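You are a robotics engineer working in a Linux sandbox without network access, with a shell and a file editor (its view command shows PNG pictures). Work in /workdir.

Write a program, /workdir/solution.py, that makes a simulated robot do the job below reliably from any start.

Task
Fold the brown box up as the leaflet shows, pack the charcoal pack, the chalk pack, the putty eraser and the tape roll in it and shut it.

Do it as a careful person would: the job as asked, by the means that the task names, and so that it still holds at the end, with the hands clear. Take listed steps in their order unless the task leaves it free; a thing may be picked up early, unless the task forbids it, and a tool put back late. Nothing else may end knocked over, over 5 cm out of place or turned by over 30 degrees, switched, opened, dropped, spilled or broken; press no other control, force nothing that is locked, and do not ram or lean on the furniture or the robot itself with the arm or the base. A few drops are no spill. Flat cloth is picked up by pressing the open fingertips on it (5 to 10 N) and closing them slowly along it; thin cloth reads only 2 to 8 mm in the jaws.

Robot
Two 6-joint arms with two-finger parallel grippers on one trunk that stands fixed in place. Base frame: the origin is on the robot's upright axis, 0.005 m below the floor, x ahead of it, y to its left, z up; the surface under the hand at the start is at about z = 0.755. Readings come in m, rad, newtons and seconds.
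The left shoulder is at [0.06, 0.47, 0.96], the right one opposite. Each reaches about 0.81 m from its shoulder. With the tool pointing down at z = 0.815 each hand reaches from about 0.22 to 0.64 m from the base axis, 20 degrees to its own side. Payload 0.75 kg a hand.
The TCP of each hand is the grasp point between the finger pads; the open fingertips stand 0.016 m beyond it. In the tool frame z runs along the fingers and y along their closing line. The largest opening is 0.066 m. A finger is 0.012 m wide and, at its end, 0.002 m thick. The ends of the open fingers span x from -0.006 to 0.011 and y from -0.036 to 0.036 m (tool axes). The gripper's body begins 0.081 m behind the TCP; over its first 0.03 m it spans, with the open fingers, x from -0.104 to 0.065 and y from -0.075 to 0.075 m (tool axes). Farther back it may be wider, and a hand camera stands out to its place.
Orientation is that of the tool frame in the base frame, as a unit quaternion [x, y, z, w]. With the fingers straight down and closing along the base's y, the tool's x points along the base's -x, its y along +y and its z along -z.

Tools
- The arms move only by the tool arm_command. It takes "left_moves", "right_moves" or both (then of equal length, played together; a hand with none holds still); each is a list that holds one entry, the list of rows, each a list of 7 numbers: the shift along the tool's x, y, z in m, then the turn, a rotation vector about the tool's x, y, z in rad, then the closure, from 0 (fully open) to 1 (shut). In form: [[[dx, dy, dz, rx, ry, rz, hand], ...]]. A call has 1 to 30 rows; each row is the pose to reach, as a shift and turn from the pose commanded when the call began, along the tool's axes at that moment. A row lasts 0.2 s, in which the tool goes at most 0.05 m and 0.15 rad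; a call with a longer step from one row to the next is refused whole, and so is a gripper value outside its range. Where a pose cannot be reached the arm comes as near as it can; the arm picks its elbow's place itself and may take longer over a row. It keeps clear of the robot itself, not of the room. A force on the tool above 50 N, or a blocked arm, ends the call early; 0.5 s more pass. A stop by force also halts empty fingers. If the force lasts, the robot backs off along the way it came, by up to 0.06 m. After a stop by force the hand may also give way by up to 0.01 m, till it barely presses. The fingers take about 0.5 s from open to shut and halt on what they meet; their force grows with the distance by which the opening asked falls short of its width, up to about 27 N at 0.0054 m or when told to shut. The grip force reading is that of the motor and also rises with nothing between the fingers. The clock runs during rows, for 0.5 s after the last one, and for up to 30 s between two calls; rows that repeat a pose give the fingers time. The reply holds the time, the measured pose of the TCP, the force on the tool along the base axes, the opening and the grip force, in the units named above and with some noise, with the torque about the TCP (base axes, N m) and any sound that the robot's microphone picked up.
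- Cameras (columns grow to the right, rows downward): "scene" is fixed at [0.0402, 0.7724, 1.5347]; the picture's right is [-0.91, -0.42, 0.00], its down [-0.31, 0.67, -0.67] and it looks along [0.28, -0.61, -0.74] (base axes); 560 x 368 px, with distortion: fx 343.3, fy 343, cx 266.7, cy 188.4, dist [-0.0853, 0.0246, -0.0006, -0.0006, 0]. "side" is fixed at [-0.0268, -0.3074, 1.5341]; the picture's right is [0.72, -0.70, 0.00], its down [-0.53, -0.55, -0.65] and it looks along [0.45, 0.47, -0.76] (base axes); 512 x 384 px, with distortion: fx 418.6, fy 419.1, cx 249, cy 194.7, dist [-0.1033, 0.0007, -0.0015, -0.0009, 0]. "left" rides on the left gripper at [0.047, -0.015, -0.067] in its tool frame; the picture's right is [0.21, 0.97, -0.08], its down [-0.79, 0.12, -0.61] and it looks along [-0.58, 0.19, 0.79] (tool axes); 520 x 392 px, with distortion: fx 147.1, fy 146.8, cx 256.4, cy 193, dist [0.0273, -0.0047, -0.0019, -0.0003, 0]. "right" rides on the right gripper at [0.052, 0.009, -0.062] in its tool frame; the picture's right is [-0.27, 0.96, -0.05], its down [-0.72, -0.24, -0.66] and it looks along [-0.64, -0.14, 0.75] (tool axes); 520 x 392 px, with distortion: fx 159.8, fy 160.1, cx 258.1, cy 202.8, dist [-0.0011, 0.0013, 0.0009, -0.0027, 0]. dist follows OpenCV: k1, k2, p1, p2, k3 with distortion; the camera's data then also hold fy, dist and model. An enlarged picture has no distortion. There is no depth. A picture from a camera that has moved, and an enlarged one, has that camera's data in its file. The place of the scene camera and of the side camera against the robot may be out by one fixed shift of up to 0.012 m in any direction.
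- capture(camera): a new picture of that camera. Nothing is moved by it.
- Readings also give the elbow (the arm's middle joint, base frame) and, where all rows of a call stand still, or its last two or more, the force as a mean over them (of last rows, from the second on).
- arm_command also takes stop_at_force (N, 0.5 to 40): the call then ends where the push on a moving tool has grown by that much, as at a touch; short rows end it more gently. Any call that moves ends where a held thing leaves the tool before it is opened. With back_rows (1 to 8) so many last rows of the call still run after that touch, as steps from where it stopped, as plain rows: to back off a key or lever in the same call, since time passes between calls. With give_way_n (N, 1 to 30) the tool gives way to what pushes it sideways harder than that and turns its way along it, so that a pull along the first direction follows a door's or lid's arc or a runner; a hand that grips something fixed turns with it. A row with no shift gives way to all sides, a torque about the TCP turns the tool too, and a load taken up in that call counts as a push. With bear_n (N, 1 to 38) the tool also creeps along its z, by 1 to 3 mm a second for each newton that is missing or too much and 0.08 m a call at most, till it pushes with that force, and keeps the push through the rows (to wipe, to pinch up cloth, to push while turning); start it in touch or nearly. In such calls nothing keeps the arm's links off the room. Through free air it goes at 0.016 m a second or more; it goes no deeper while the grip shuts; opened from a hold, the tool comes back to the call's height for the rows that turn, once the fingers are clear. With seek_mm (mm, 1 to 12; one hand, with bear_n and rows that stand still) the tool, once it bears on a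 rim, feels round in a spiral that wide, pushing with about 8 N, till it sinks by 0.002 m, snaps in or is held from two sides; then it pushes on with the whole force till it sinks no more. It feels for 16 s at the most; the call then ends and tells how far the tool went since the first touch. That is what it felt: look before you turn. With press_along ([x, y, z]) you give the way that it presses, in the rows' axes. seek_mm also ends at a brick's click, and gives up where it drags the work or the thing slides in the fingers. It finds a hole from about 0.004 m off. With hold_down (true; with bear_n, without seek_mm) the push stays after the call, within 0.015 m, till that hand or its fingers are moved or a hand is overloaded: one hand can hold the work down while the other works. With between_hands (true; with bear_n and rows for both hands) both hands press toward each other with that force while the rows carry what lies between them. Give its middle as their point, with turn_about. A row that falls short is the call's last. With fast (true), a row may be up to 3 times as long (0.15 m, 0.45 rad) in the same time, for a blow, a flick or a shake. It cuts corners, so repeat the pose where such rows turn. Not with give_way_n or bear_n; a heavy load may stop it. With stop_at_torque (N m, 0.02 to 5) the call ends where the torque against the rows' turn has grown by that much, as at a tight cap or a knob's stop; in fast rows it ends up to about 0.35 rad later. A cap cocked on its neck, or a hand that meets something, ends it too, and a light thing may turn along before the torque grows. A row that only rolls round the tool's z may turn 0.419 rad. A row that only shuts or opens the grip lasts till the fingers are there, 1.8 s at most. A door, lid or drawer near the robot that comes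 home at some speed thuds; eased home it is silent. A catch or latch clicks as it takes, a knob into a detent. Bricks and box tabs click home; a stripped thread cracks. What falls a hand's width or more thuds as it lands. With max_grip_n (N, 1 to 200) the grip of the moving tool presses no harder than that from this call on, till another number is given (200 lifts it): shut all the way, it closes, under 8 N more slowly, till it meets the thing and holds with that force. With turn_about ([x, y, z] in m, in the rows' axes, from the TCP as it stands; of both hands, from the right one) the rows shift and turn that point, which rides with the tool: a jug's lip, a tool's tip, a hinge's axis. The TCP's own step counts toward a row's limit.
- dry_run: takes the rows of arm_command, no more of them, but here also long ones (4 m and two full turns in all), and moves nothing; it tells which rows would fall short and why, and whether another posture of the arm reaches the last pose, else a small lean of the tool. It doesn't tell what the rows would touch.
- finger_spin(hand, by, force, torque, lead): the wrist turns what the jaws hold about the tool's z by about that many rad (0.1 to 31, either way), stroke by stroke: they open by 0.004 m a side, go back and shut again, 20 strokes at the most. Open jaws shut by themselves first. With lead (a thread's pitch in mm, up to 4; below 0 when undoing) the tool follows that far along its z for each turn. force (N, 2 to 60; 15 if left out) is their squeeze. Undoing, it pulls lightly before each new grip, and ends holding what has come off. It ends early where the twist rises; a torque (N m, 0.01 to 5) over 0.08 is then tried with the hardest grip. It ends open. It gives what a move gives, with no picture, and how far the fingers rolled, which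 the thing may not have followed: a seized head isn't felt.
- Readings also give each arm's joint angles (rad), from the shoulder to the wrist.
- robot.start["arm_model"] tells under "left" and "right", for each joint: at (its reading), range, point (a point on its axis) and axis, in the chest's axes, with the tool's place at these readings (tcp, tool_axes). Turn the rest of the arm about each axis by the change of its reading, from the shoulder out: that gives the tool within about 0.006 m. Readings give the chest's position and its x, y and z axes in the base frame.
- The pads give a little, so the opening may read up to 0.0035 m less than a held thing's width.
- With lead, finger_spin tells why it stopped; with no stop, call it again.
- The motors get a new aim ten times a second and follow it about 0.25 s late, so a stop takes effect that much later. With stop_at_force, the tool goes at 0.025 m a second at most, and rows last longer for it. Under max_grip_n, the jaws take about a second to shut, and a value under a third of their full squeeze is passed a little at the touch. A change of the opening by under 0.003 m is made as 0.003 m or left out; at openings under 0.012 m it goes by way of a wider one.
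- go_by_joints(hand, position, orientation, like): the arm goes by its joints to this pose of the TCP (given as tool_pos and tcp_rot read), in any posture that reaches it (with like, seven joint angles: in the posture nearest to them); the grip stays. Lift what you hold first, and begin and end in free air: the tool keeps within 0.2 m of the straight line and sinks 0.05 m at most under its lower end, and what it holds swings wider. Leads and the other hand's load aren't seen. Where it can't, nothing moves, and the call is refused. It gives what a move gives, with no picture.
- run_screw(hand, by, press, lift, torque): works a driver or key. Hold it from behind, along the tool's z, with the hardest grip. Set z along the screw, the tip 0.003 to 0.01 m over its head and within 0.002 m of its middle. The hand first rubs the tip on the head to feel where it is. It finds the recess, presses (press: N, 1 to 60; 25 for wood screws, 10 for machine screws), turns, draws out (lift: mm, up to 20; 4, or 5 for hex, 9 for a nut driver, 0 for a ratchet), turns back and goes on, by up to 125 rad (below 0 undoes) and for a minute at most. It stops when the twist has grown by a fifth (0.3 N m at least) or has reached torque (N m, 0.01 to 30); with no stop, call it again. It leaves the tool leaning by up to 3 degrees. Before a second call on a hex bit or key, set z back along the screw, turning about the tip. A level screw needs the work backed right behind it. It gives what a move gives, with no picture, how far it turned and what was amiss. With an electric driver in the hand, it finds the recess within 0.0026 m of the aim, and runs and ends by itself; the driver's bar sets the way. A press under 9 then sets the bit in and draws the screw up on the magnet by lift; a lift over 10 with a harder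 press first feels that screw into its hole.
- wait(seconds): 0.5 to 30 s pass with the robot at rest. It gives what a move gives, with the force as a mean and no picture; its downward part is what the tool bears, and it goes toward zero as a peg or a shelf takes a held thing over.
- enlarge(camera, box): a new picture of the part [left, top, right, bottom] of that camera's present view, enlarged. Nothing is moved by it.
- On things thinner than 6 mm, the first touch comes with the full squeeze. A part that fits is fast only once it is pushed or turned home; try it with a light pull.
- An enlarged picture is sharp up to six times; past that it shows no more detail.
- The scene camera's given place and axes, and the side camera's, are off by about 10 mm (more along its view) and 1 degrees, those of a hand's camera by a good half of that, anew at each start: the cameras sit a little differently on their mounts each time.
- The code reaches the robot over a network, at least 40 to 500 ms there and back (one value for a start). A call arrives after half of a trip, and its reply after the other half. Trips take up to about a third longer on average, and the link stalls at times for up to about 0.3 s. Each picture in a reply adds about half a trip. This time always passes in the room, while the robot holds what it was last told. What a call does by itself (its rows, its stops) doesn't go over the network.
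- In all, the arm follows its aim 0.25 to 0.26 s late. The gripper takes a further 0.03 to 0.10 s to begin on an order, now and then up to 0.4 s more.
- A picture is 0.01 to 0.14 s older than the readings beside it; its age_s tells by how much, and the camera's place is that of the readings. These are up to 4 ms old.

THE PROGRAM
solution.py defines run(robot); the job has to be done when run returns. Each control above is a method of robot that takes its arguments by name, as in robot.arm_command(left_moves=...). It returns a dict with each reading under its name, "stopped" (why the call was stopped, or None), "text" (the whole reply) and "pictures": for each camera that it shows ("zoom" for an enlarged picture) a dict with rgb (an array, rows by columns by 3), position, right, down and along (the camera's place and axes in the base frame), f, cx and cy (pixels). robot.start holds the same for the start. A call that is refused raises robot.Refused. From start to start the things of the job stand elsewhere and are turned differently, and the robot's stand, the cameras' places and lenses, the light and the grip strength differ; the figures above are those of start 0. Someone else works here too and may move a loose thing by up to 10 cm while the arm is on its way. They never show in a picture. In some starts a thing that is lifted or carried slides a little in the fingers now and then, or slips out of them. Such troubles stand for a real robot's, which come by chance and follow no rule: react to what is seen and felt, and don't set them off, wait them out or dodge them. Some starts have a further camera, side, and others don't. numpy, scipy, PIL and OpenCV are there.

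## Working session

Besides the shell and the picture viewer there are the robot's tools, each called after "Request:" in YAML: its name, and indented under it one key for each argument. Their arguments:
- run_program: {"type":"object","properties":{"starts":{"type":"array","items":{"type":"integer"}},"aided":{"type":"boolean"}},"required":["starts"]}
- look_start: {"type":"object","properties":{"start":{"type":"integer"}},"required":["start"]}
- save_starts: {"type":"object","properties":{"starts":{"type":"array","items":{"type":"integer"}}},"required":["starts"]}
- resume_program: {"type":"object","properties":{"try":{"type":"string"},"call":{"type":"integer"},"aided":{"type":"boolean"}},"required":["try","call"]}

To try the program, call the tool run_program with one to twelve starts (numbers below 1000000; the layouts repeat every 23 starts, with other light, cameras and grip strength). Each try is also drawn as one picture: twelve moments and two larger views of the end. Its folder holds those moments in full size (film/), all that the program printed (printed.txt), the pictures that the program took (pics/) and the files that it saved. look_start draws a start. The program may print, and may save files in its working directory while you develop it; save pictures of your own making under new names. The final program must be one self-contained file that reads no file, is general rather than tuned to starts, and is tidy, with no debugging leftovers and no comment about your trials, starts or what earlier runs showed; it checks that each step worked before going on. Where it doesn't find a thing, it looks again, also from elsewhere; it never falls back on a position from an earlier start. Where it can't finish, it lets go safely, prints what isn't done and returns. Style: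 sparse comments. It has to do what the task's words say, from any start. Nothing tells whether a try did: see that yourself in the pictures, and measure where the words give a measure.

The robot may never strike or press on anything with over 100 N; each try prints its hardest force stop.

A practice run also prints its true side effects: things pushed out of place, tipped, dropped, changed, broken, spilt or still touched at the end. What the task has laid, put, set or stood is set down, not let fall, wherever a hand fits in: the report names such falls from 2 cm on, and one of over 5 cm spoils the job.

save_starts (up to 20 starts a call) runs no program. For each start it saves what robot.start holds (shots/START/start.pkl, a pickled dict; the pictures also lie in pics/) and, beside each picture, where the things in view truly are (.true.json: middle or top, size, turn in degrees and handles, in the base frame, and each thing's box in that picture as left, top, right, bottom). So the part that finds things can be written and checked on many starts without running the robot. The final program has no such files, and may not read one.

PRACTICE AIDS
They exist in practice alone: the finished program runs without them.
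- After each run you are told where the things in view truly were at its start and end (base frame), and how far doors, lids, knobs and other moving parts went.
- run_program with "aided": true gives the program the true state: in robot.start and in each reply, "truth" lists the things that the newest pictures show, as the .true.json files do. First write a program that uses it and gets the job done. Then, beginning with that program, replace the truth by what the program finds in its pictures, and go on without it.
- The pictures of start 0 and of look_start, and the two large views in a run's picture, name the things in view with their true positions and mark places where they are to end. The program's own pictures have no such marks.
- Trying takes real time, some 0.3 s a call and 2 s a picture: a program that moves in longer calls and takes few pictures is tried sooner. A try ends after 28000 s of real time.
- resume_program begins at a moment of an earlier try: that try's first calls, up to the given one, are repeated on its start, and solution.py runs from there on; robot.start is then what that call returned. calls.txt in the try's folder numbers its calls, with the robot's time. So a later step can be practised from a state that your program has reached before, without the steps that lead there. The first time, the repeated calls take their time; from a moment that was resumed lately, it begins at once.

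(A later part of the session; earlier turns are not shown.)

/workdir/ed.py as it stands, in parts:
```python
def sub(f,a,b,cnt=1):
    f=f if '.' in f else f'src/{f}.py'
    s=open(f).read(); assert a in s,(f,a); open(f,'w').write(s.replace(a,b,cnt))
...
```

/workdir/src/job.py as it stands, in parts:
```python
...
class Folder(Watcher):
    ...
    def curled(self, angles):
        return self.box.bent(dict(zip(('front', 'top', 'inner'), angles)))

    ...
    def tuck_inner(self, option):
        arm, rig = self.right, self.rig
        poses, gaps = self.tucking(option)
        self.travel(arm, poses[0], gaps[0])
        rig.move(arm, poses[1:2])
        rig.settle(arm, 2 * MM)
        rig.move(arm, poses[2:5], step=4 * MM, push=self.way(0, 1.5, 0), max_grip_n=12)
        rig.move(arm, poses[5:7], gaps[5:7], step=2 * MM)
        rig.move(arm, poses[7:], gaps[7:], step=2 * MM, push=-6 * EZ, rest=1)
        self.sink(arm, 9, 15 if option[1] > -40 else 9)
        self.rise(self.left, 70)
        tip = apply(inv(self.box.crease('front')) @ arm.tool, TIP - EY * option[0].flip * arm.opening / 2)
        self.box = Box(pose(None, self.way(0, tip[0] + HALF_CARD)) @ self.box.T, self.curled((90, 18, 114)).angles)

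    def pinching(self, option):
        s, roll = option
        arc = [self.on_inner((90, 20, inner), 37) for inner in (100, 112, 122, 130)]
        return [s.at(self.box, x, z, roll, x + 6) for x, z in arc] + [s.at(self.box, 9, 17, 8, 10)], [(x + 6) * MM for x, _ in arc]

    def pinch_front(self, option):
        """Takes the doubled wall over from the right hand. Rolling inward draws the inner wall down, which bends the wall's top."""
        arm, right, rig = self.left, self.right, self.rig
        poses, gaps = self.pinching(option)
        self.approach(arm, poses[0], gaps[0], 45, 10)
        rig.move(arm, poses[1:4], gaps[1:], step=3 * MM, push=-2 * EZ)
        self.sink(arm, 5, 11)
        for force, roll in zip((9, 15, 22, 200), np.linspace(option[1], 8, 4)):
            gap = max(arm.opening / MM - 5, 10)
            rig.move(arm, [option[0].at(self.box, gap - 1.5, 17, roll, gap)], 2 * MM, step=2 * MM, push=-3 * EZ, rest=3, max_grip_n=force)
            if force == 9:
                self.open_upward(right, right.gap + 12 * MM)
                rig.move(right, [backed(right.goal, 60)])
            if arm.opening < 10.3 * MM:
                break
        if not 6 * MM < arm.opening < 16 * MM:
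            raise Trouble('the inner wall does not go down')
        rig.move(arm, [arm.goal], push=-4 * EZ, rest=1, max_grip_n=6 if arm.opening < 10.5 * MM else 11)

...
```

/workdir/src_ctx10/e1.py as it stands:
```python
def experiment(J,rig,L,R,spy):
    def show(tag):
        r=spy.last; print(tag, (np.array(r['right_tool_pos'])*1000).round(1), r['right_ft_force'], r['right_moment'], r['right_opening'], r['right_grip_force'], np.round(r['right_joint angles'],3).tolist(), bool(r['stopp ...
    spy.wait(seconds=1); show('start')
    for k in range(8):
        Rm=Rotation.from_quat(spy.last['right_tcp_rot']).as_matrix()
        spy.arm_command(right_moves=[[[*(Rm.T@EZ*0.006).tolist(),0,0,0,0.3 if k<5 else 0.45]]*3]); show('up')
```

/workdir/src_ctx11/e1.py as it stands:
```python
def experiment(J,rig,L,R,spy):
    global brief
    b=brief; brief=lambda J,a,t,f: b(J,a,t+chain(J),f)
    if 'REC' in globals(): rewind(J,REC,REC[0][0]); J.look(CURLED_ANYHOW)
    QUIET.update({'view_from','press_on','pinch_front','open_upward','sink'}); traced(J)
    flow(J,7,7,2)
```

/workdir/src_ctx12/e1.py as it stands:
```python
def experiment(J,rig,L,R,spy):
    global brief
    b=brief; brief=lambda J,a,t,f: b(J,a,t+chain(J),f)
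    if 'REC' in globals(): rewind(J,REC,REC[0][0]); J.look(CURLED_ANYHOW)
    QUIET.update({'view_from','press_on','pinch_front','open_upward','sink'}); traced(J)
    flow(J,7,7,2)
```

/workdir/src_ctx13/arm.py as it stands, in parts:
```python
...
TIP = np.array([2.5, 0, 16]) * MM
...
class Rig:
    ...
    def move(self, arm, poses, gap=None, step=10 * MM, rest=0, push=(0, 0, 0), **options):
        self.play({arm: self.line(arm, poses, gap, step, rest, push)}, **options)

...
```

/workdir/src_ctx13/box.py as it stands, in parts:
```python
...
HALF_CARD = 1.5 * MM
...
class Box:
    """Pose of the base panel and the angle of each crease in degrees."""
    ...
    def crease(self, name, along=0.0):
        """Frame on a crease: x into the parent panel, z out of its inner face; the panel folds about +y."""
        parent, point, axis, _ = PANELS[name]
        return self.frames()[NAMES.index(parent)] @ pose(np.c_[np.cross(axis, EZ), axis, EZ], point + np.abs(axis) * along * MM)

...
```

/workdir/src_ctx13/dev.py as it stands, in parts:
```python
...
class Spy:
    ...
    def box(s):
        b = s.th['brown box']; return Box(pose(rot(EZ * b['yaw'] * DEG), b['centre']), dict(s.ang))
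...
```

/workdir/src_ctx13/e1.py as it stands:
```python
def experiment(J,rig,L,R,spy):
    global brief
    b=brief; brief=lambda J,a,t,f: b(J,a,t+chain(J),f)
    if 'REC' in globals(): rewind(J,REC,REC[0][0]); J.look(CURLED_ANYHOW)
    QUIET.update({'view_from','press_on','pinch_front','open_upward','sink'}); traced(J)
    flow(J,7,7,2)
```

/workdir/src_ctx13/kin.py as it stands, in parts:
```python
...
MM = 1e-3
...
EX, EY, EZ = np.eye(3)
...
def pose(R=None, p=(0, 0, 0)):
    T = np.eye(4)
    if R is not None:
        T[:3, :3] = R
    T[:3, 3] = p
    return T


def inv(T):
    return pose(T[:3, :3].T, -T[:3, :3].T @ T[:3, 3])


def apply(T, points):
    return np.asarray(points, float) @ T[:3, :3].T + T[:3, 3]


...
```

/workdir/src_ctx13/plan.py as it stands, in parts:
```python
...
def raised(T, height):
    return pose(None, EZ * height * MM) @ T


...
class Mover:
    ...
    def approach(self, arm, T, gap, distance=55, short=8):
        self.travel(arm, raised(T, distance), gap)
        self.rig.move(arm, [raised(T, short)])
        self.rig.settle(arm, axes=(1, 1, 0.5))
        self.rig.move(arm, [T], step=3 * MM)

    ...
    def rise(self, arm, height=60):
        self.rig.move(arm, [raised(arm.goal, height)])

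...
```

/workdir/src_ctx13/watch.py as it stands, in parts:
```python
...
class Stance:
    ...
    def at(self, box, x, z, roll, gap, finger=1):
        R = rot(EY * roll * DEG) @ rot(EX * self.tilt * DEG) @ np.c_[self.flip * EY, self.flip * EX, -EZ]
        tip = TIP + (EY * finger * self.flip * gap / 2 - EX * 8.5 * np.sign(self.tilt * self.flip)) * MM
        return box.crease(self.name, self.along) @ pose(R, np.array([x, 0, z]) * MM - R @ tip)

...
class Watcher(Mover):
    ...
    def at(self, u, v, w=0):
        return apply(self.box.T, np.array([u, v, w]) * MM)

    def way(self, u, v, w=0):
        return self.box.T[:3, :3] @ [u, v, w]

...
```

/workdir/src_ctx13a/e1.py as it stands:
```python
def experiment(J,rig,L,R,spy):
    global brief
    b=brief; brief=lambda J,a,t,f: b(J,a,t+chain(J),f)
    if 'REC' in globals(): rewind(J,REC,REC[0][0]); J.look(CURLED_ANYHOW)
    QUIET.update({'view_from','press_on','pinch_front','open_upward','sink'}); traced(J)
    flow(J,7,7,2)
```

```bash
cd /workdir && cat > /tmp/e.py <<'E'
from ed import *
sub('job',"""        self.rise(self.left, 70)
        tip = apply(inv(self.box.crease('front')) @ arm.tool, TIP - EY * option[0].flip * arm.opening / 2)
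        self.box = Box(pose(None, self.way(0, tip[0] + HALF_CARD)) @ self.box.T, self.curled((90, 18, 114)).angles)
""","""        self.box = self.curled((90, 18, 114))
        self.rise(self.left, 70)

    def follow_right_hand(self):
        \"\"\"The box drifts along with the lower fingertip, which lies against its front wall.\"\"\"
        tips = apply(inv(self.box.crease('front')) @ self.right.tool, TIP + np.outer((-0.5, 0.5), EY) * self.right.opening)
        self.box = Box(pose(None, self.way(0, tips[:, 0].min() + HALF_CARD)) @ self.box.T, self.box.angles)
""")
sub('job',"""        return [s.at(self.box, x, z, roll, x + 6) for x, z in arc] + [s.at(self.box, 9, 17, 8, 10)], [(x + 6) * MM for x, _ in arc]
""","""        gaps = np.array(arc)[:, 0] + (13, 10, 7, 6)
        return [s.at(self.box, x, z, roll, gap) for (x, z), gap in zip(arc, gaps)] + [s.at(self.box, 9, 17, 8, 10)], gaps * MM
""")
sub('job',"""        poses, gaps = self.pinching(option)
        self.approach(arm, poses[0], gaps[0], 45, 10)
        rig.move(arm, poses[1:4], gaps[1:], step=3 * MM, push=-2 * EZ)
""","""        poses, gaps = self.pinching(option)
        self.approach(arm, raised(poses[0], 28), gaps[0], 20, 4)
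        self.follow_right_hand()
        poses, gaps = self.pinching(option)
        rig.move(arm, [raised(poses[0], 24), poses[0]], step=3 * MM)
        rig.move(arm, poses[1:4], gaps[1:], step=3 * MM, push=-2 * EZ)
""")
E
PYTHONPATH=. python3 /tmp/e.py; sed -n 1,125p src/see.py
```

```text
TOUCH_SPREAD = 0.5 * MM


def pick(edges, which):
    return Edges(*(a[which] for a in edges))


def shifted(T, x):
    return pose(rot(x[3:]) @ T[:3, :3], T[:3, 3] + x[:3])


class View(Camera):
    def __init__(self, picture, mount, arm=None, blockers=()):
        super().__init__(picture)
        self.given, self.mount, self.arm, self.blockers = self.T, mount, arm, blockers
        self.q = arm.q.copy() if arm else None
        self.slack = np.zeros(6)
        self.place()

    def place(self):
        self.T = (self.arm.correction(self.q) if self.arm else pose()) @ self.given @ small(self.mount) @ small(self.slack)
        return self.T

    def sees(self, points):
        eye = self.T[:3, 3]
        ways, free = units(points - eye), self.inside(self.project(points))
        for *centre, radius in self.blockers:
            offset = centre - eye
            if offset @ self.T[:3, 2] > radius:
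                free &= ways @ offset < math.sqrt(offset @ offset - radius ** 2)
        return free

    def responses(self, edges, reach):
        """Strength of a card edge at each pixel step along the normals, and whether the colours there suit one."""
        spots = edges.px[:, None] + np.arange(-reach - 5, reach + 6)[None, :, None] * edges.normal[:, None]
        log = sample(self.log, spots)
        red, blue, warmth = log[..., 0], np.exp(log[..., 2]), log[..., 0] - log[..., 2]
        rise = (blue[:, 6:-4] - blue[:, 4:-6]) / np.maximum(blue[:, 7:-3], blue[:, 3:-7])
        cools = np.maximum(warmth[:, :-10], warmth[:, 3:-7]) - warmth[:, 7:-3] > 0.1
        lit = red > np.where(warmth > 0.45, math.log(25), math.log(85))
        backed = edges.backed[:, None]
        strength = np.where(backed, np.abs(red[:, 6:-4] - red[:, 4:-6]), rise)
        return strength, lit[:, :-10] & self.inside(spots[:, 5:-5], 4) & (strength > 0.06) & np.where(backed, lit[:, 10:], cools)

    def match(self, edges, reach):
        if len(edges.px) == 0:
            return edges
        g, ok = self.responses(edges, reach)
        ok[:, [0, -1]] = False
        ok[:, 1:-1] &= (g[:, 1:-1] >= g[:, :-2]) & (g[:, 1:-1] > g[:, 2:])
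        score = ok * np.minimum(g, 0.15) * np.exp(-0.5 * (np.arange(-reach, reach + 1) / reach) ** 2)
        i = np.flatnonzero(ok.any(1))
        j = score[i].argmax(1)
        a, b, c = g[i, j - 1], g[i, j], g[i, j + 1]
        shift = j - reach + 0.5 * (a - c) / np.minimum(a - 2 * b + c, -1e-6)
        return pick(edges, i)._replace(px=edges.px[i] + shift[:, None] * edges.normal[i])


def search(view, box, span, turn, step):
    """Tries shifts and turns of the box for the strongest card-to-table contrast along its outline."""
    _, _, P, across, _, backed = box.rims(view.T[:3, 3], slice(None, None, 6))
    centre = box.T[:3, 3]
    P, across = P[~backed] - centre, across[~backed] * max(0.7 * step, 3 * MM)
    xs, ys = (np.arange(-round(s / step), round(s / step) + 1) * step for s in span)
    shifts = np.stack(np.meshgrid(xs, ys, [0.0]), -1).reshape(-1, 1, 3)
    warmth, best = view.log[..., 0] - view.log[..., 2], (-1.0, box)
    for yaw in np.arange(-round(turn / step / 4), round(turn / step / 4) + 1) * step * 4:
        px = view.project(np.vstack([P - across, P + across]) @ rot(EZ * yaw).T + centre + shifts)
        inner, outer = np.split(np.where(view.inside(px), sample(warmth, px), np.nan), 2, 1)
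        score = np.nan_to_num(np.clip((inner - outer) / 0.15, -1, 1)).mean(1)
        if score.max() > best[0]:
            best = score.max(), Box(shifted(box.T, np.r_[shifts[score.argmax(), 0], 0, 0, yaw]), box.angles)
    return best


def adjust(views, matches, shape, unknowns, reach, touches=(), rounds=3):
    """Gauss-Newton on matched edge points. unknowns: (array, spread) pairs on which shape() and the views' places depend."""
    sigma = np.concatenate([s for _, s in unknowns])
    starts = np.cumsum([0] + [len(s) for _, s in unknowns])

    def twists(place, arrays):
        base, out = np.linalg.inv(place()), np.zeros(place().shape[:-2] + (6, len(sigma)))
        for (x, _), first in zip(unknowns, starts):
            for k in range(len(x) if any(x is a for a in arrays) else 0):
                x[k] += 1e-6
                D = place() @ base / 1e-6
                x[k] -= 1e-6
                out[..., first + k] = np.concatenate([D[..., :3, 3], D[..., [2, 0, 1], [1, 2, 0]]], -1)
        place()
        return out

    owned = [[v.slack, v.mount] + ([v.arm.offsets] if v.arm else []) for v in views]
    shaping = [x for x, _ in unknowns if not any(x is a for own in owned for a in own)]
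    for _ in range(rounds):
        H = np.diag(sigma ** -2.0)
        b = np.concatenate([x for x, _ in unknowns]) / sigma ** 2
        frames, moves = shape().frames(), twists(lambda: shape().frames(), shaping)
        for view, own, m in zip(views, owned, matches):
            if len(m.px) < 8:
                continue
            P = placed(frames[m.part], m.local)
            px = view.project(P)
            r = np.sum((px - m.px) * m.normal, 1)
            g = np.stack([np.sum((view.project(P + 1e-6 * e) - px) * m.normal, 1) for e in np.eye(3)], 1) / 1e-6
            J = np.einsum('ni,nik->nk', np.c_[g, np.cross(P, g)], (moves - twists(view.place, own))[m.part])
            w = np.where(m.backed, 0.25, 1) / (1 + (4 * r / reach) ** 2) / max(4, min(reach, 10) ** 2 / 2)
            H += J.T @ (J * w[:, None])
            b += J.T @ (w * r)
        for arm, q, read in touches:
            P = apply(arm.correction(q), read)
            J = np.r_[EZ, np.cross(P, EZ)] @ (twists(lambda: arm.correction(q), [arm.offsets]) - moves[0]) / TOUCH_SPREAD
            H += np.outer(J, J)
            b += J * (P[2] - frames[0, 2, 3] - HALF_CARD) / TOUCH_SPREAD
        for (x, _), step in zip(unknowns, np.split(np.linalg.solve(H, b), starts[1:-1])):
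            x -= step
        for view in views:
            view.place()


def outline(view, box):
    edges = box.contour(view)
    return pick(edges, ~edges.backed)
```

```bash
cd /workdir && ls && ls src && wc -l src/*.py && cp -r src src_ctx14 && cat src/e1.py
```

```text
a1.py
a10.py
a11.py
a12.py
a13.py
a14.py
a15.py
a16.py
a17.py
a2.py
a3.py
a4.py
a5.py
a6.py
a7.py
a8.py
a9.py
build.py
d2.py
dump.py
ed.py
ev.py
fits.pkl
last.sh
layouts.pkl
lib.py
logs.sh
mont.py
off.py
ov.py
pics
r2.py
rec.py
rect.py
runs
shots
solution.py
src
src_ctx10
src_ctx11
src_ctx12
src_ctx13
src_ctx13a
src_ctx3
src_ctx4
src_ctx5
src_ctx6
src_ctx7
src_ctx8
src_ctx9
start0
t1.py
t10.py
t11.py
t12.py
t13.py
t14.py
t15.py
t16.py
t17.py
t18.py
t19.py
t2.py
t20.py
t21.py
t22.py
t23.py
t24.py
t25.py
t26.py
t27.py
t3.py
t4.py
t5.py
t6.py
t7.py
t8.py
t9.py
top.py
v
ORDER
arm.py
box.py
dev.py
e1.py
e2.py
e3.py
e4.py
e5.py
e6.py
e7.py
job.py
kin.py
main.py
pack.py
plan.py
see.py
shut.py
things.py
watch.py
   223 src/arm.py
   175 src/box.py
   200 src/dev.py
    15 src/e1.py
     4 src/e2.py
     3 src/e3.py
    13 src/e4.py
    10 src/e5.py
    12 src/e6.py
     6 src/e7.py
   472 src/job.py
    99 src/kin.py
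    83 src/main.py
   191 src/pack.py
   201 src/plan.py
   236 src/see.py
    97 src/shut.py
   149 src/things.py
   212 src/watch.py
  2401 total
def experiment(J,rig,L,R,spy):
    play = Rig.play
    def f(s, tracks, **k):
        import sys
        fr = sys._getframe(1)
        while fr.f_code.co_name in ('move', 'swing', 'nudge', 'settle', 'pause', 'rise', 'travel', 'approach'): fr = fr.f_back
        try: play(s, tracks, **k)
        finally:
            if fr.f_code.co_name in ('tuck_inner', 'pinch_front', 'sink'):
                spy.capture(camera='left'); spy.capture(camera='right'); B = inv(J.frame @ spy.box().T); a = spy.ang; b = spy.th['brown box']
                tips = lambda arm: ' '.join('%.0f,%.0f' % tuple(p[1:] + [96.5, 0]) for p in sorted((apply(B @ arm.tool, TIP + EY * g * arm.opening / 2) * 1000 for g in (-1, 1)), key=lambda p: p[1]))
                print(f"#{spy.n} {fr.f_code.co_name[:5]}{fr.f_lineno-fr.f_code.co_firstlineno} ({a['front']:.0f},{a['top']:.0f},{a['inner']:.0f}) y{b['centre'][1]*1000:.0f} a{b['yaw']:.0f} t{b['tilt']}",
                      *[f"{x.name[0]} {tips(x)} o{x.opening*1000:.0f} g{g:.0f} f{x.force[2]:.0f}" for x in (R, L) for g in [spy.rec[-1][2][x.name+'_grip_force']]])
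    Rig.play = f
    flow(J, 7, 7, 2)
```

```bash
cd /workdir && cat src/job.py
```

```text
CURLED_ANYHOW = {'front': (range(33, 91, 7), 3), 'top': ((6, 22, 42, 82), 6), 'inner': (75, 13)}


class Folder(Watcher):
    keeps = 0.59  # the share of a bend that a crease keeps
    slippery = False

    def dwell(self, seconds):
        self.rig.take(self.rig.robot.wait(seconds=seconds))

    def carry(self, goal, lift=0):
        """Slides the box, held in the left hand, to a better place."""
        start, grip = self.box.T, inv(self.box.T) @ raised(self.left.goal, lift)
        P = apply(inv(start), placed(self.box.frames()[EDGE_PANEL], EDGE_POINT))[::4]
        needed, path = min(self.board_distance(apply(start, P)), 15 * MM), []
        for s in np.linspace(0, 1, 7)[1:]:
            T = blend(start, goal, s)
            while self.board_distance(apply(T, P)) < needed:
                T[1, 3] += 3 * MM
            path.append(T @ grip)
        self.rig.move(self.left, path, step=8 * MM)
        self.box = Box(goal, self.box.angles)

    def roll_up(self, name, roll, push, lift=0):
        """Turns the left hand, and with it the clamped panel, about the crease, and lets go. Tells whether the grip held."""
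        arm, rig, C, T, width = self.left, self.rig, self.box.crease(name), self.left.goal, self.left.opening

        def turned(angle, height):
            return raised(turn_about(C[:3, 3], C[:3, 1] * angle * DEG) @ T, height)

        rig.move(arm, [turned(a, lift * min(a / 30, 1)) for a in range(5, roll + 1, 5)], step=5 * MM, push=push, rest=12)
        held = arm.opening > width - 4 * MM
        rig.move(arm, [turned(roll - 18, lift / 2)], step=5 * MM, push=push)
        rig.move(arm, [turned(roll - 20, 4)], 52 * MM, rest=1)
        rig.move(arm, [backed(arm.goal, 16), turned(0, 30), turned(0, 75)], step=7 * MM)
        return held

    def pry(self, name):
        """Lifts a flat side by its back ear, gripped edge to edge. With the outer fingertip against the ear, the inner one is over the slit."""
        arm, rig, angle = self.left, self.rig, max(self.box.angles[name], 0) * DEG
        gap = 40.2 * math.cos(angle) - 2.3 * math.sin(angle) + self.chance.uniform(-0.5, 0.3)
        options = [(cost + (55 - roll) / 60, (s, roll)) for cost, s in stances(name, [112], (0, 6, -6)) for roll in (55, 45, 35, 25)]
        here, there = self.box, Box(self.station(FRONT_STATION))
        s, roll = self.choose(arm, options, lambda o: [o[0].at(box, 0, z, t, gap) for box, z, t in (
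            (here, 60, -3), (here, 2, -3), (there, 2, 0), (there, 2, o[1] / 2), (there, 6, o[1]))])
        self.approach(arm, s.at(here, 0.5, 1.5, -2.6, gap), (gap + 16) * MM)
        rig.move(arm, [arm.goal], push=-4 * EZ, rest=1)
        rig.move(arm, [arm.goal], gap * MM, rest=3, max_grip_n=200)
        rig.move(arm, [s.at(here, 3, -1.5, 0, gap)], step=1 * MM, push=-4 * EZ)
        rig.move(arm, [arm.goal], push=-11 * EZ, rest=1)
        rig.move(arm, [arm.goal], (gap - 9) * MM, push=-11 * EZ, rest=3)
        if abs(arm.opening / MM - gap + 2) > 2.5:
            rig.move(arm, [raised(arm.goal, 60)], 50 * MM)
            return 0
        self.carry(there.T, 1)
        ear = 'back ear', name[1]
        if self.slippery and self.box.angles[ear] < 10:  # a raised ear sits deeper in the fingers the next time
            self.box = self.box.bent({ear: 14 if self.roll_up(ear, 35, -2 * EZ, 2) else 4})
            return 0
        self.slippery |= not self.roll_up(name, roll, -2 * EZ, 2)
        return roll

    def lever(self, name):
        """Raises a lifted side further: one fingertip pins the crease, the other clamps the cut edge."""
        arm, rig, press = self.left, self.rig, -12 * EZ
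        x, _, z = apply(inv(self.box.crease(name)), self.box.point(name, name[1] * 136.5, 0)) / MM
        gap = 7 - x + min(z / 6, 3)
        options = [(cost + (50 - roll) / 40, (s, roll)) for cost, s in stances(name, (0, 35, -35, 70, -70)) for roll in (50, 40, 30)]
        s, roll = self.choose(arm, options, lambda o: [o[0].at(self.box, 2, z, t, gap) for z, t in ((60, 0), (2, 0), (2, o[1] / 2), (12, o[1]))])
        self.approach(arm, s.at(self.box, 2, 1.5, -1, gap), gap * MM)
        rig.move(arm, [arm.goal], push=press, rest=1)
        rig.move(arm, [s.at(self.box, 1, 1.5, -1, gap - 9)], (gap - 24) * MM, push=press, rest=3, max_grip_n=9)
        self.roll_up(name, roll, press)
        return self.box.angles[name] + roll

    def bend_over(self, name):
        """Takes a half-raised side between the fingers and bends it well past upright, as it springs back."""
        arm, rig = self.left, self.rig
        options = [(cost + abs(lean - 15) / 30, (s, lean)) for cost, s in stances(name, (0, 35, -35, 70, -70))
                   for lean in (5, 10, 15, 20) if self.box.angles[name] + lean > 60]
        found = next(self.ranked(arm, options, lambda o: [o[0].at(self.box, 2, z, -o[1], 42) for z in (70, 12)]
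                                 + [o[0].gripping(self.box, 16, a) for a in (100, 134)], 30 * MM), None)
        if found is None:
            return self.lever(name)
        s, lean = found
        self.approach(arm, s.at(self.box, 2, 14, -lean, 42), 42 * MM)
        x = 1.5 - 11 * math.tan((lean + 2) * DEG)
        gaps = np.array([30, 24, 18, 14, 10, 6, 3, 0])
        rig.move(arm, [s.at(self.box, x, 11, -lean, max(g, 3)) for g in gaps], gaps * MM, step=2 * MM, rest=2, max_grip_n=22)
        rig.move(arm, [s.gripping(self.box, 11.5, 85)], step=5 * MM)
        self.box = self.box.bent({name: 85})
        self.carry(self.station(FRONT_STATION))
        rig.move(arm, [s.gripping(self.box, 11.5, a, 5) for a in (100, 115, 125, 135)], step=5 * MM)
        self.dwell(10)
        rig.move(arm, [s.gripping(self.box, 11.5, a, 0) for a in (120, 100, 86)], step=5 * MM)
        self.let_go(arm, 36)
        return 135

    def raise_side(self, name):
        ear = 'back ear', name[1]
        for _ in range(12):
            reached = self.pry(name) if self.box.angles[name] < 12 else self.bend_over(name)
            self.look({name: (max(self.keeps * reached, self.box.angles[name]), 14), ear: (self.box.angles[ear], 6 if reached == 135 else 0.5)})
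            if reached == 135 and self.box.angles[name] > 66:
                return
        raise Trouble('a side does not stay up')

    def ridge_holds(self, places, height=47):
        """The side of the shut fingers lies on the doubled front wall; their tips would slide off it."""
        return [(cost + abs(roll + 58) / 60, s.at(self.box, 22, height - 15 * math.tan((66 + roll) * DEG), roll, 0))
                for cost, s in stances('front', places, (0, 12, -12, 24, -24)) for roll in (-45, -52, -58, -66)]

    def flat_holds(self, side):
        arm = self.right
        holds = [(abs(turn) / 900 + abs(swing) / 300, self.leaning(arm, p, turn, least, rot(EZ * swing * DEG) @ self.toward_shoulder(arm, p)))
                 for p in [self.at(side * u, -182, 1.5) for u in (70, 35, 0, -35)]
                 for least in (0, 15, 30, 45) for turn in (0, 70, -70, 140, -140) for swing in (0, 40, -40)]
        return [(cost + 1 + T[2, 2], T) for cost, T in holds]

    def steady(self, holds, options, poses_of, box=None):
        """Picks one of the options for the left hand, and has the right one hold the box down out of its way."""
        self.park(self.left)
        self.park(self.right)
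        option, T = self.choose_both(self.left, options, poses_of, holds, lambda T: [T, raised(T, 50)], box=box)
        self.press_on(self.right, [(0, T)])
        return option

    def press_on(self, arm, holds, force=10):
        T = self.choose(arm, holds, lambda T: [T], 0, Box(self.box.T))
        self.approach(arm, T, 0)
        self.rig.move(arm, [T], push=-force * EZ, rest=1)

    def withdraw(self, arm):
        self.rise(arm, 50)
        self.park(arm)

    def turn_ear(self, name):
        arm, rig, side = self.left, self.rig, name[1]
        end = side * (1 if name[0] == 'back ear' else -1)
        first, most = self.box.angles[name], min(86 / self.keeps, 155)

        def held(angle, flip, tilt, lift=0):
            T = endwise(self.box, name, side * (8 + lift), end, 35, angle, flip)
            tip, closing = apply(T, TIP), T[:3, 1]
            return turn_about(tip, 0.7 * np.cross(closing, closing * [1, 1, 0])) @ turn_about(tip, closing * tilt * DEG) @ T

        sweep = np.linspace(first, most, 16)
        grip = self.steady(self.flat_holds(-side) if name[0] == 'front ear' else self.ridge_holds((-30, -60)),
                           [(abs(tilt) / 40, (flip, tilt)) for flip in (1, -1) for tilt in (0, 10, -10, 20, -20)],
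                           lambda g: [held(first, *g, 50)] + [held(a, *g) for a in sweep[::3]])
        self.approach(arm, held(first, *grip), 24 * MM, 45, 18)
        rig.move(arm, [arm.goal], 0, rest=4, max_grip_n=11)
        rig.move(arm, [held(a, *grip) for a in sweep])
        self.dwell(10)
        rest = most * self.keeps
        rig.move(arm, [held(a, *grip) for a in np.linspace(most, rest + 3, 7)])
        rig.move(arm, [arm.goal], 22 * MM, rest=2)
        self.rise(arm, 55)
        self.withdraw(self.right)
        self.confirm(name, 76, {name: (rest, 20)})

    def grasp(self, arm, T):
        self.approach(arm, T, 30 * MM, 65, 38)
        self.rig.move(arm, [T], 0, rest=4, max_grip_n=22)
        if not 1 * MM < arm.opening < 13 * MM:
            raise Trouble('a wall of the box is not in the fingers')

    def open_upward(self, arm, gap):
        """Takes the push off first, and keeps the lower fingertip of a leaning hand from meeting the table."""
        self.rig.move(arm, [raised(arm.goal, 3)])
        self.rig.move(arm, [raised(arm.goal, abs((gap - arm.opening) * arm.goal[2, 1]) / 2 / MM + 1)], gap, step=3 * MM, rest=2, max_grip_n=22)

    def let_go(self, arm, gap=30):
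        self.rig.move(arm, [arm.goal], gap * MM, rest=2)
        self.rise(arm)

    def bring_to(self, wish, tolerance=25 * MM):
        """Takes the box by a raised side and slides it to where the next step is within reach."""
        here, there = self.box, Box(self.station(wish), self.box.angles)
        move = inv(here.T) @ there.T
        if np.linalg.norm(move[:3, 3]) + 0.1 * abs(move[0, 1]) < tolerance:
            return
        options = [(cost + side / 5, s) for side in (-1, 1) for cost, s in stances(('side', side), (30, 0, 60, -30, -60))]
        self.park(self.right)
        s = self.choose(self.left, options, lambda s: [s.gripping(box, r, 89, 0) for box in (here, there) for r in (85, 22)], 30 * MM, Box(here.T))
        self.grasp(self.left, s.gripping(here, 22, here.angles[s.name], 0))
        self.carry(there.T)
        self.let_go(self.left)
        self.look({})

    def raise_front(self):
        """The left hand lifts the box by its near side, the right one gets under the front wall and pushes it up."""
        arm, rig, side = self.right, self.rig, ('side', -1)
        arc = [(-108, 4), (-84, 4), (-77, 17), (-62, 39), (-44, 54), (-24, 63), (-8, 64), (5, 63)]

        def path(option):
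            s, rolls = option
            poses = [s.at(self.box, x, z, np.interp(x, (-88, 0), rolls), 0) for x, z in arc]
            return [raised(poses[0], 50)] + poses

        options = [(abs(tilt) / 100 + abs(along + 76) / 200 + abs(a + 45) / 100 + abs(b + 45) / 100, (Stance('front', along, flip, tilt), (a, b)))
                   for along in (-74, -50) for flip in (1, -1) for tilt in (0, 12, -12, 24, -24)
                   for a, b in ((-45, -45), (-35, -45), (-35, -58), (-30, -70))]
        self.park(self.left)
        poses = path(self.choose(arm, options, path, 0))
        s = self.choose(self.left, stances(side, (20, 45, 70)), lambda s: [s.gripping(self.box, r, 85) for r in (80, 22)], 26 * MM,
                        beside=[arm.solve(T) for T in poses])
        self.approach(arm, poses[1], 0)
        self.grasp(self.left, s.gripping(self.box, 22, self.box.angles[side], 0))
        upright = s.gripping(self.box, 22, 88, 3)
        rig.move(self.left, [upright, raised(upright, 28)], step=5 * MM)
        rig.move(arm, poses[2:3], step=5 * MM)
        rig.move(self.left, [upright], step=5 * MM, push=-3 * EZ)
        rig.move(arm, poses[3:], step=5 * MM, push=self.way(0, 2, 0))
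        self.dwell(10)
        rig.move(arm, poses[:4:-1] + [backed(poses[5], 45)], step=5 * MM)
        self.park(arm)
        self.let_go(self.left)
        self.confirm('front', 43, {'front': (52, 10), 'top': (5, 5), 'inner': (1, 3)})

    def curled(self, angles):
        return self.box.bent(dict(zip(('front', 'top', 'inner'), angles)))

    def crease_inner(self):
        """Bends the inner wall on its own crease; only pushed, it would give at the wall's top instead."""
        arm, rig = self.left, self.rig
        rest = np.array([self.box.angles[k] for k in ('front', 'top', 'inner')])
        front, top = min(rest[0], 30), rest[1] + 11

        def path(option):
            s, most = option
            stages = [rest + [0, 0, max(70 - rest.sum(), 0)], (front + 8, top, 50), (front, top, 75), (front, top, most - front - top)]
            poses = [s.gripping(self.curled(a), 11, a[2], 6 * (a[2] > 45)) for a in stages]
            return [backed(poses[0], 48)] + poses

        options = [(cost + (148 - most) / 20, (s, most)) for cost, s in stances('inner', (0, 15, -15)) for most in (148, 143, 138, 133)]
        s, most = self.choose(arm, options, path, 10 * MM, box=self.curled((0, 0, 0)))
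        poses = path((s, most))
        self.travel(arm, poses[0], 36 * MM)
        rig.settle(arm, 1.5 * MM)
        rig.move(arm, poses[1:2], step=5 * MM)
        rig.move(arm, poses[1:2], 0, rest=5, max_grip_n=22)
        rig.move(arm, poses[2:], step=5 * MM, push=-5 * EZ)
        rig.settle(arm, 2 * MM)
        self.dwell(10)
        inner = self.keeps * (most - front - top)
        rig.move(arm, [s.gripping(self.curled((*rest[:2], inner)), 11, inner, 0)], step=5 * MM)
        rig.move(arm, [arm.goal], 30 * MM, rest=2)
        rig.move(arm, [backed(arm.goal, 50)])
        self.confirm('inner', 44, {'front': (rest[0] - 2, 5), 'top': (rest[1], 3), 'inner': (inner, 12)})

    def sink(self, arm, least, most):
        """Pushes down harder and harder till the hand has got to its goal."""
        for force in range(least, most + 1, 3):
            if arm.error()[2] < -3 * MM:
                self.rig.move(arm, [arm.goal], push=-force * EZ, rest=1)

    def on_inner(self, angles, radius):
        """x and z, across the front crease, of a spot on the inner wall's outer face."""
        return apply(inv(self.box.crease('front')), self.curled(angles).point('inner', 0, -148.5 - radius, -1.5))[::2] / MM

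    def tucking(self, option):
        """Poses and gaps by which the lower finger pushes the front wall upright and the upper one folds the inner wall over the ears."""
        s, last = option
        front, top, inner = (self.box.angles[k] for k in ('front', 'top', 'inner'))
        gaps = [65] * 6
        poses = [s.at(self.box, -27 * math.cos(a * DEG) - 1.5, 27 * math.sin(a * DEG), -55, 65, -1) for a in (front - 12, front + 10, 75, 91, 87)]
        for angle in np.linspace(inner, 132 - top, 6):
            x, z = self.on_inner((90, top, angle), 26)
            roll = min(-math.atan2(z - 27, x + 1.5) / DEG, last)
            gaps.append((x + 1.5) / math.cos(roll * DEG))
            poses.append(s.at(self.box, x, z, roll, gaps[-1]))
        return [backed(poses[0], 60)] + poses, np.array(gaps) * MM

    def tuck_inner(self, option):
        arm, rig = self.right, self.rig
        poses, gaps = self.tucking(option)
        self.travel(arm, poses[0], gaps[0])
        rig.move(arm, poses[1:2])
        rig.settle(arm, 2 * MM)
        rig.move(arm, poses[2:5], step=4 * MM, push=self.way(0, 1.5, 0), max_grip_n=12)
        rig.move(arm, poses[5:7], gaps[5:7], step=2 * MM)
        rig.move(arm, poses[7:], gaps[7:], step=2 * MM, push=-6 * EZ, rest=1)
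        self.sink(arm, 9, 15 if option[1] > -40 else 9)
        self.box = self.curled((90, 18, 114))
        self.rise(self.left, 70)

    def follow_right_hand(self):
        """The box drifts along with the lower fingertip, which lies against its front wall."""
        tips = apply(inv(self.box.crease('front')) @ self.right.tool, TIP + np.outer((-0.5, 0.5), EY) * self.right.opening)
        self.box = Box(pose(None, self.way(0, tips[:, 0].min() + HALF_CARD)) @ self.box.T, self.box.angles)

    def pinching(self, option):
        s, roll = option
        arc = [self.on_inner((90, 20, inner), 37) for inner in (100, 112, 122, 130)]
        gaps = np.array(arc)[:, 0] + (13, 10, 7, 6)
        return [s.at(self.box, x, z, roll, gap) for (x, z), gap in zip(arc, gaps)] + [s.at(self.box, 9, 17, 8, 10)], gaps * MM

    def pinch_front(self, option):
        """Takes the doubled wall over from the right hand. Rolling inward draws the inner wall down, which bends the wall's top."""
        arm, right, rig = self.left, self.right, self.rig
        poses, gaps = self.pinching(option)
        self.approach(arm, raised(poses[0], 28), gaps[0], 20, 4)
        self.follow_right_hand()
        poses, gaps = self.pinching(option)
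        rig.move(arm, [raised(poses[0], 24), poses[0]], step=3 * MM)
        rig.move(arm, poses[1:4], gaps[1:], step=3 * MM, push=-2 * EZ)
        self.sink(arm, 5, 11)
        for force, roll in zip((9, 15, 22, 200), np.linspace(option[1], 8, 4)):
            gap = max(arm.opening / MM - 5, 10)
            rig.move(arm, [option[0].at(self.box, gap - 1.5, 17, roll, gap)], 2 * MM, step=2 * MM, push=-3 * EZ, rest=3, max_grip_n=force)
            if force == 9:
                self.open_upward(right, right.gap + 12 * MM)
                rig.move(right, [backed(right.goal, 60)])
            if arm.opening < 10.3 * MM:
                break
        if not 6 * MM < arm.opening < 16 * MM:
            raise Trouble('the inner wall does not go down')
        rig.move(arm, [arm.goal], push=-4 * EZ, rest=1, max_grip_n=6 if arm.opening < 10.5 * MM else 11)

    def press_ridge(self, arm, places):
        """Presses firmly on the doubled front wall, and harder still if its tabs have not clicked."""
        rig, way, force = self.rig, self.way(0, 0.2, -1), 12
        ridges = [(cost, T) for cost, T in self.ridge_holds(places, 52) if self.can_push(arm, T, 44 * way)]
        ridge = self.choose(arm, ridges, lambda T: [raised(T, 40), T], 0)
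        self.approach(arm, raised(ridge, 8), 0, 30, 4)
        while force <= (30 if 'click' in rig.heard else 64) and arm.error()[2] < 15 * MM and self.can_push(arm, ridge, force * way):
            rig.move(arm, [ridge], step=3 * MM, push=force * way, rest=2)
            if np.linalg.norm(arm.force) > 43:
                break
            force += 6 if np.linalg.norm(arm.force) < 33 else 2
        self.dwell(2 if 'click' in rig.heard else 10)

    def seat_tabs(self, arm):
        self.park(self.other(arm))
        self.press_ridge(arm, self.chance.permutation((-30, 0, 30)))
        self.rig.move(arm, [arm.goal], push=-10 * EZ)
        self.withdraw(arm)

    def double_front(self):
        """The right hand folds the inner wall over the ears, the left one pinches it flat, the right one presses the tabs home."""
        arm, right, rig = self.left, self.right, self.rig
        self.park(arm)
        options = [(cost - last / 30, (s, last)) for cost, s in stances('front', (-72, -55), (0, 8, -8, 16, -16)) for last in (-32, -37, -42, -47)]
        pinches = [(cost + (roll + 14) / 15, (s, roll)) for cost, s in stances('front', (40, 56, 72), (0, 10, 20, -10)) for roll in (-14, -7, 0)]
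        pinch, tuck = self.choose_both(arm, pinches, lambda o: self.pinching(o)[0], options, lambda o: self.tucking(o)[0],
                                       box=self.curled((90, 57, 123)))
        self.press_on(arm, [(abs(turn) / 900, self.leaning(arm, self.at(-20, 40, 1.5), turn)) for turn in (0, 90, -90)], 20)
        self.tuck_inner(tuck)
        rig.heard = ''
        self.pinch_front(pinch)
        self.box = self.curled((90, 57, 123))
        self.press_ridge(right, (-55, -70))
        rig.move(arm, [arm.goal], 24 * MM, rest=3)
        rig.move(right, [right.goal], push=-10 * EZ)
        self.withdraw(right)
        rig.move(arm, [pinch[0].at(self.box, 40, 20, 0, 60)], 60 * MM, step=3 * MM, rest=2)
        self.rise(arm, 70)

    def lock_front(self):
        if self.box.angles['front'] < 85:
            self.bring_to(FRONT_STATION)
            self.double_front()
        elif 'click' not in self.rig.heard:
            self.seat_tabs(self.left)
        if 'click' not in self.rig.heard:
            raise Trouble('the tabs of the front wall did not click')
        self.box = self.box.bent({(name, side): 89 for name in ('side', 'front ear') for side in (-1, 1)})
        self.look({'front': (89.5, 1), 'top': (84, 2), 'inner': (95, 2)})

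    def raise_back(self):
        """Tips the box over its back crease by the front wall, so that the table bends the back wall up.
        The hand only ever rolls inward on the doubled wall, as rolling outward would draw its tabs."""
        arm, rig = self.left, self.rig

        def tipped(s, box, angle, roll=0):
            C = box.crease('back')
            return raised(turn_about(C[:3, 3], -C[:3, 1] * angle * DEG) @ s.gripping(box, 16, 90, roll) @ pose(None, s.flip * 3.5 * MM * EY), 3)

        here = self.box
        options = [(cost + abs(y - LID_STATION[1]) * 8 + (88 - most) / 30, (s, there, most)) for y in LID_STATION[1] + np.array([0, 0.04, 0.08, 0.13])
                   for there in [Box(self.station((LID_STATION[0], y)), here.angles)]
                   for cost, s in stances('front', [0], (0, 10, -10)) for most in (88, 78, 68)]
        s, there, most = self.choose(arm, options, lambda o: [raised(tipped(o[0], here, 0), 60)]
                                     + [tipped(o[0], o[1], a, 6) for a in np.linspace(0, o[2], 5)], 20 * MM, Box(here.T))
        self.grasp(arm, raised(tipped(s, here, 0), -3))
        self.carry(there.T)
        rig.move(arm, [tipped(s, there, a, min(a / 3, 2)) for a in np.linspace(0, most, 12)], max_grip_n=200)
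        self.dwell(10)
        rig.move(arm, [tipped(s, there, a, 8) for a in np.linspace(most - 6, 0, 12)])
        rig.move(arm, [raised(arm.goal, -4)], step=2 * MM, push=-2 * EZ)
        self.let_go(arm)
        self.confirm('back', 14, {'back': (self.keeps * most - 20, 9), 'lid': (0, 3)}, ['base', 'back'])

    def pinch(self, T, gap=30, short=32):
        """Slides the left hand's fingers over a panel's edge and shuts them."""
        arm, rig = self.left, self.rig
        self.travel(arm, backed(T, short), gap * MM)
        rig.settle(arm, 1.5 * MM)
        rig.move(arm, [T], step=4 * MM)
        rig.settle(arm, 1.5 * MM)
        rig.move(arm, [T], 0, rest=5, max_grip_n=22)
        if not 1 * MM < arm.opening < 8 * MM:
            raise Trouble('a panel of the box is not in the fingers')

    def unpinch(self):
        self.rig.move(self.left, [self.left.goal], 26 * MM, rest=2)
        self.rig.move(self.left, [backed(self.left.goal, 35)])

    def start_wing(self, name):
        """Takes a flat wing by its end while the lid stands in the air, and turns it up."""
        def path(option):
            s, lead = option
            poses = [s.gripping(self.box, 22, self.box.angles[name], lead)] + [s.gripping(self.box, 22, a, 6) for a in (45, 70, 90, 105)]
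            return [backed(poses[0], 36)] + poses

        options = [(abs(tilt - 75) / 100 + lead / 50, (Stance(name, 60, flip, tilt * name[1]), lead))
                   for flip in (1, -1) for tilt in (85, 75, 65, 55) for lead in (0, 12, 24)]
        poses = path(self.steady(self.ridge_holds((-30, -60)), options, path))
        self.pinch(poses[1], 30, 36)
        self.rig.move(self.left, poses[2:], step=5 * MM)
        self.dwell(5)
        self.rig.move(self.left, [poses[3]], step=5 * MM)
        self.unpinch()
        self.withdraw(self.right)
        self.confirm(name, 40, {'back': (self.box.angles['back'], 4), name: (self.keeps * 107, 14)})

    def fold_wing(self, name, most=162):
        """Lays the lid on the table and bends a wing far over, as it springs back."""
        arm, rig, flat = self.left, self.rig, self.box.bent({'back': 0, 'lid': 0})

        def path(option):
            s, lead, last = option
            first = s.gripping(self.box, 24, self.box.angles[name], lead)
            return ([backed(first, 32), first, s.gripping(self.box, 24, 80)] + [s.gripping(flat, 24, a, 6) for a in (95, 112, last - 6)]
                    + [s.gripping(flat, 24, a, last - a) for a in np.linspace(last - 6, most, 4)[1:]])

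        options = [(cost + abs(lead - 10) / 60 + (136 - last) / 20, (s, lead, last))
                   for cost, s in stances(name, (20, 50, -10), (0, 10, -10, 20, -20)) for lead in (0, 10, 20, 30) for last in (136, 130)]
        option = self.choose(arm, options, path, 10 * MM, flat.bent({name: 0}))
        poses = path(option)
        self.pinch(poses[1])
        rig.move(arm, poses[2:6], step=5 * MM, push=-2 * EZ)
        rig.move(arm, poses[6:], step=3 * MM, push=-12 * EZ, rest=1, max_grip_n=12)
        self.dwell(10)
        rest = self.keeps * most
        rig.move(arm, [poses[5], poses[4], option[0].gripping(self.box.bent({'back': self.box.angles['back'] - 1}), 24, rest + 2, 0)], step=5 * MM)
        self.unpinch()
        self.confirm(name, 86, {'back': (self.box.angles['back'], 4), name: (rest, 8)})

    def fold_flap(self):
        """The flap is bent only a little past square: its spring is what will hold the lid shut. This also lifts a sunken lid."""
        back, lid = max(self.box.angles['back'], 30), self.box.angles['lid']

        def path(option):
            s, lead, most = option
            first = s.gripping(self.box, 22, self.box.angles['flap'], lead)
            lids = [self.box.bent({'back': min(back, 36 + share * (back - 36)), 'lid': share * lid}) for share in (0.5, 0.2, 0)]
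            return [backed(first, 32), first] + [s.gripping(box, 22, angle, 6) for box, angle in zip(lids, (self.keeps * most, 86, most))]

        options = [(cost + abs(lead - 10) / 60 + (107 - most) / 8, (s, lead, most))
                   for cost, s in stances('flap', (0, 30, -30)) for lead in (0, 10, 20, 30) for most in (107, 99)]
        option = self.choose(self.left, options, path, 10 * MM, self.box.bent({'back': min(self.box.angles['back'], 36), 'lid': 0}))
        poses = path(option)
        self.pinch(poses[1])
        self.rig.move(self.left, poses[2:], step=5 * MM)
        self.dwell(8)
        self.rig.move(self.left, poses[3:1:-1], step=5 * MM)
        self.unpinch()
        self.confirm('flap', 50, {'back': (back - 3, 6), 'lid': (lid / 2, 1 + abs(lid) / 3), 'flap': (self.keeps * option[2], 12)})
```

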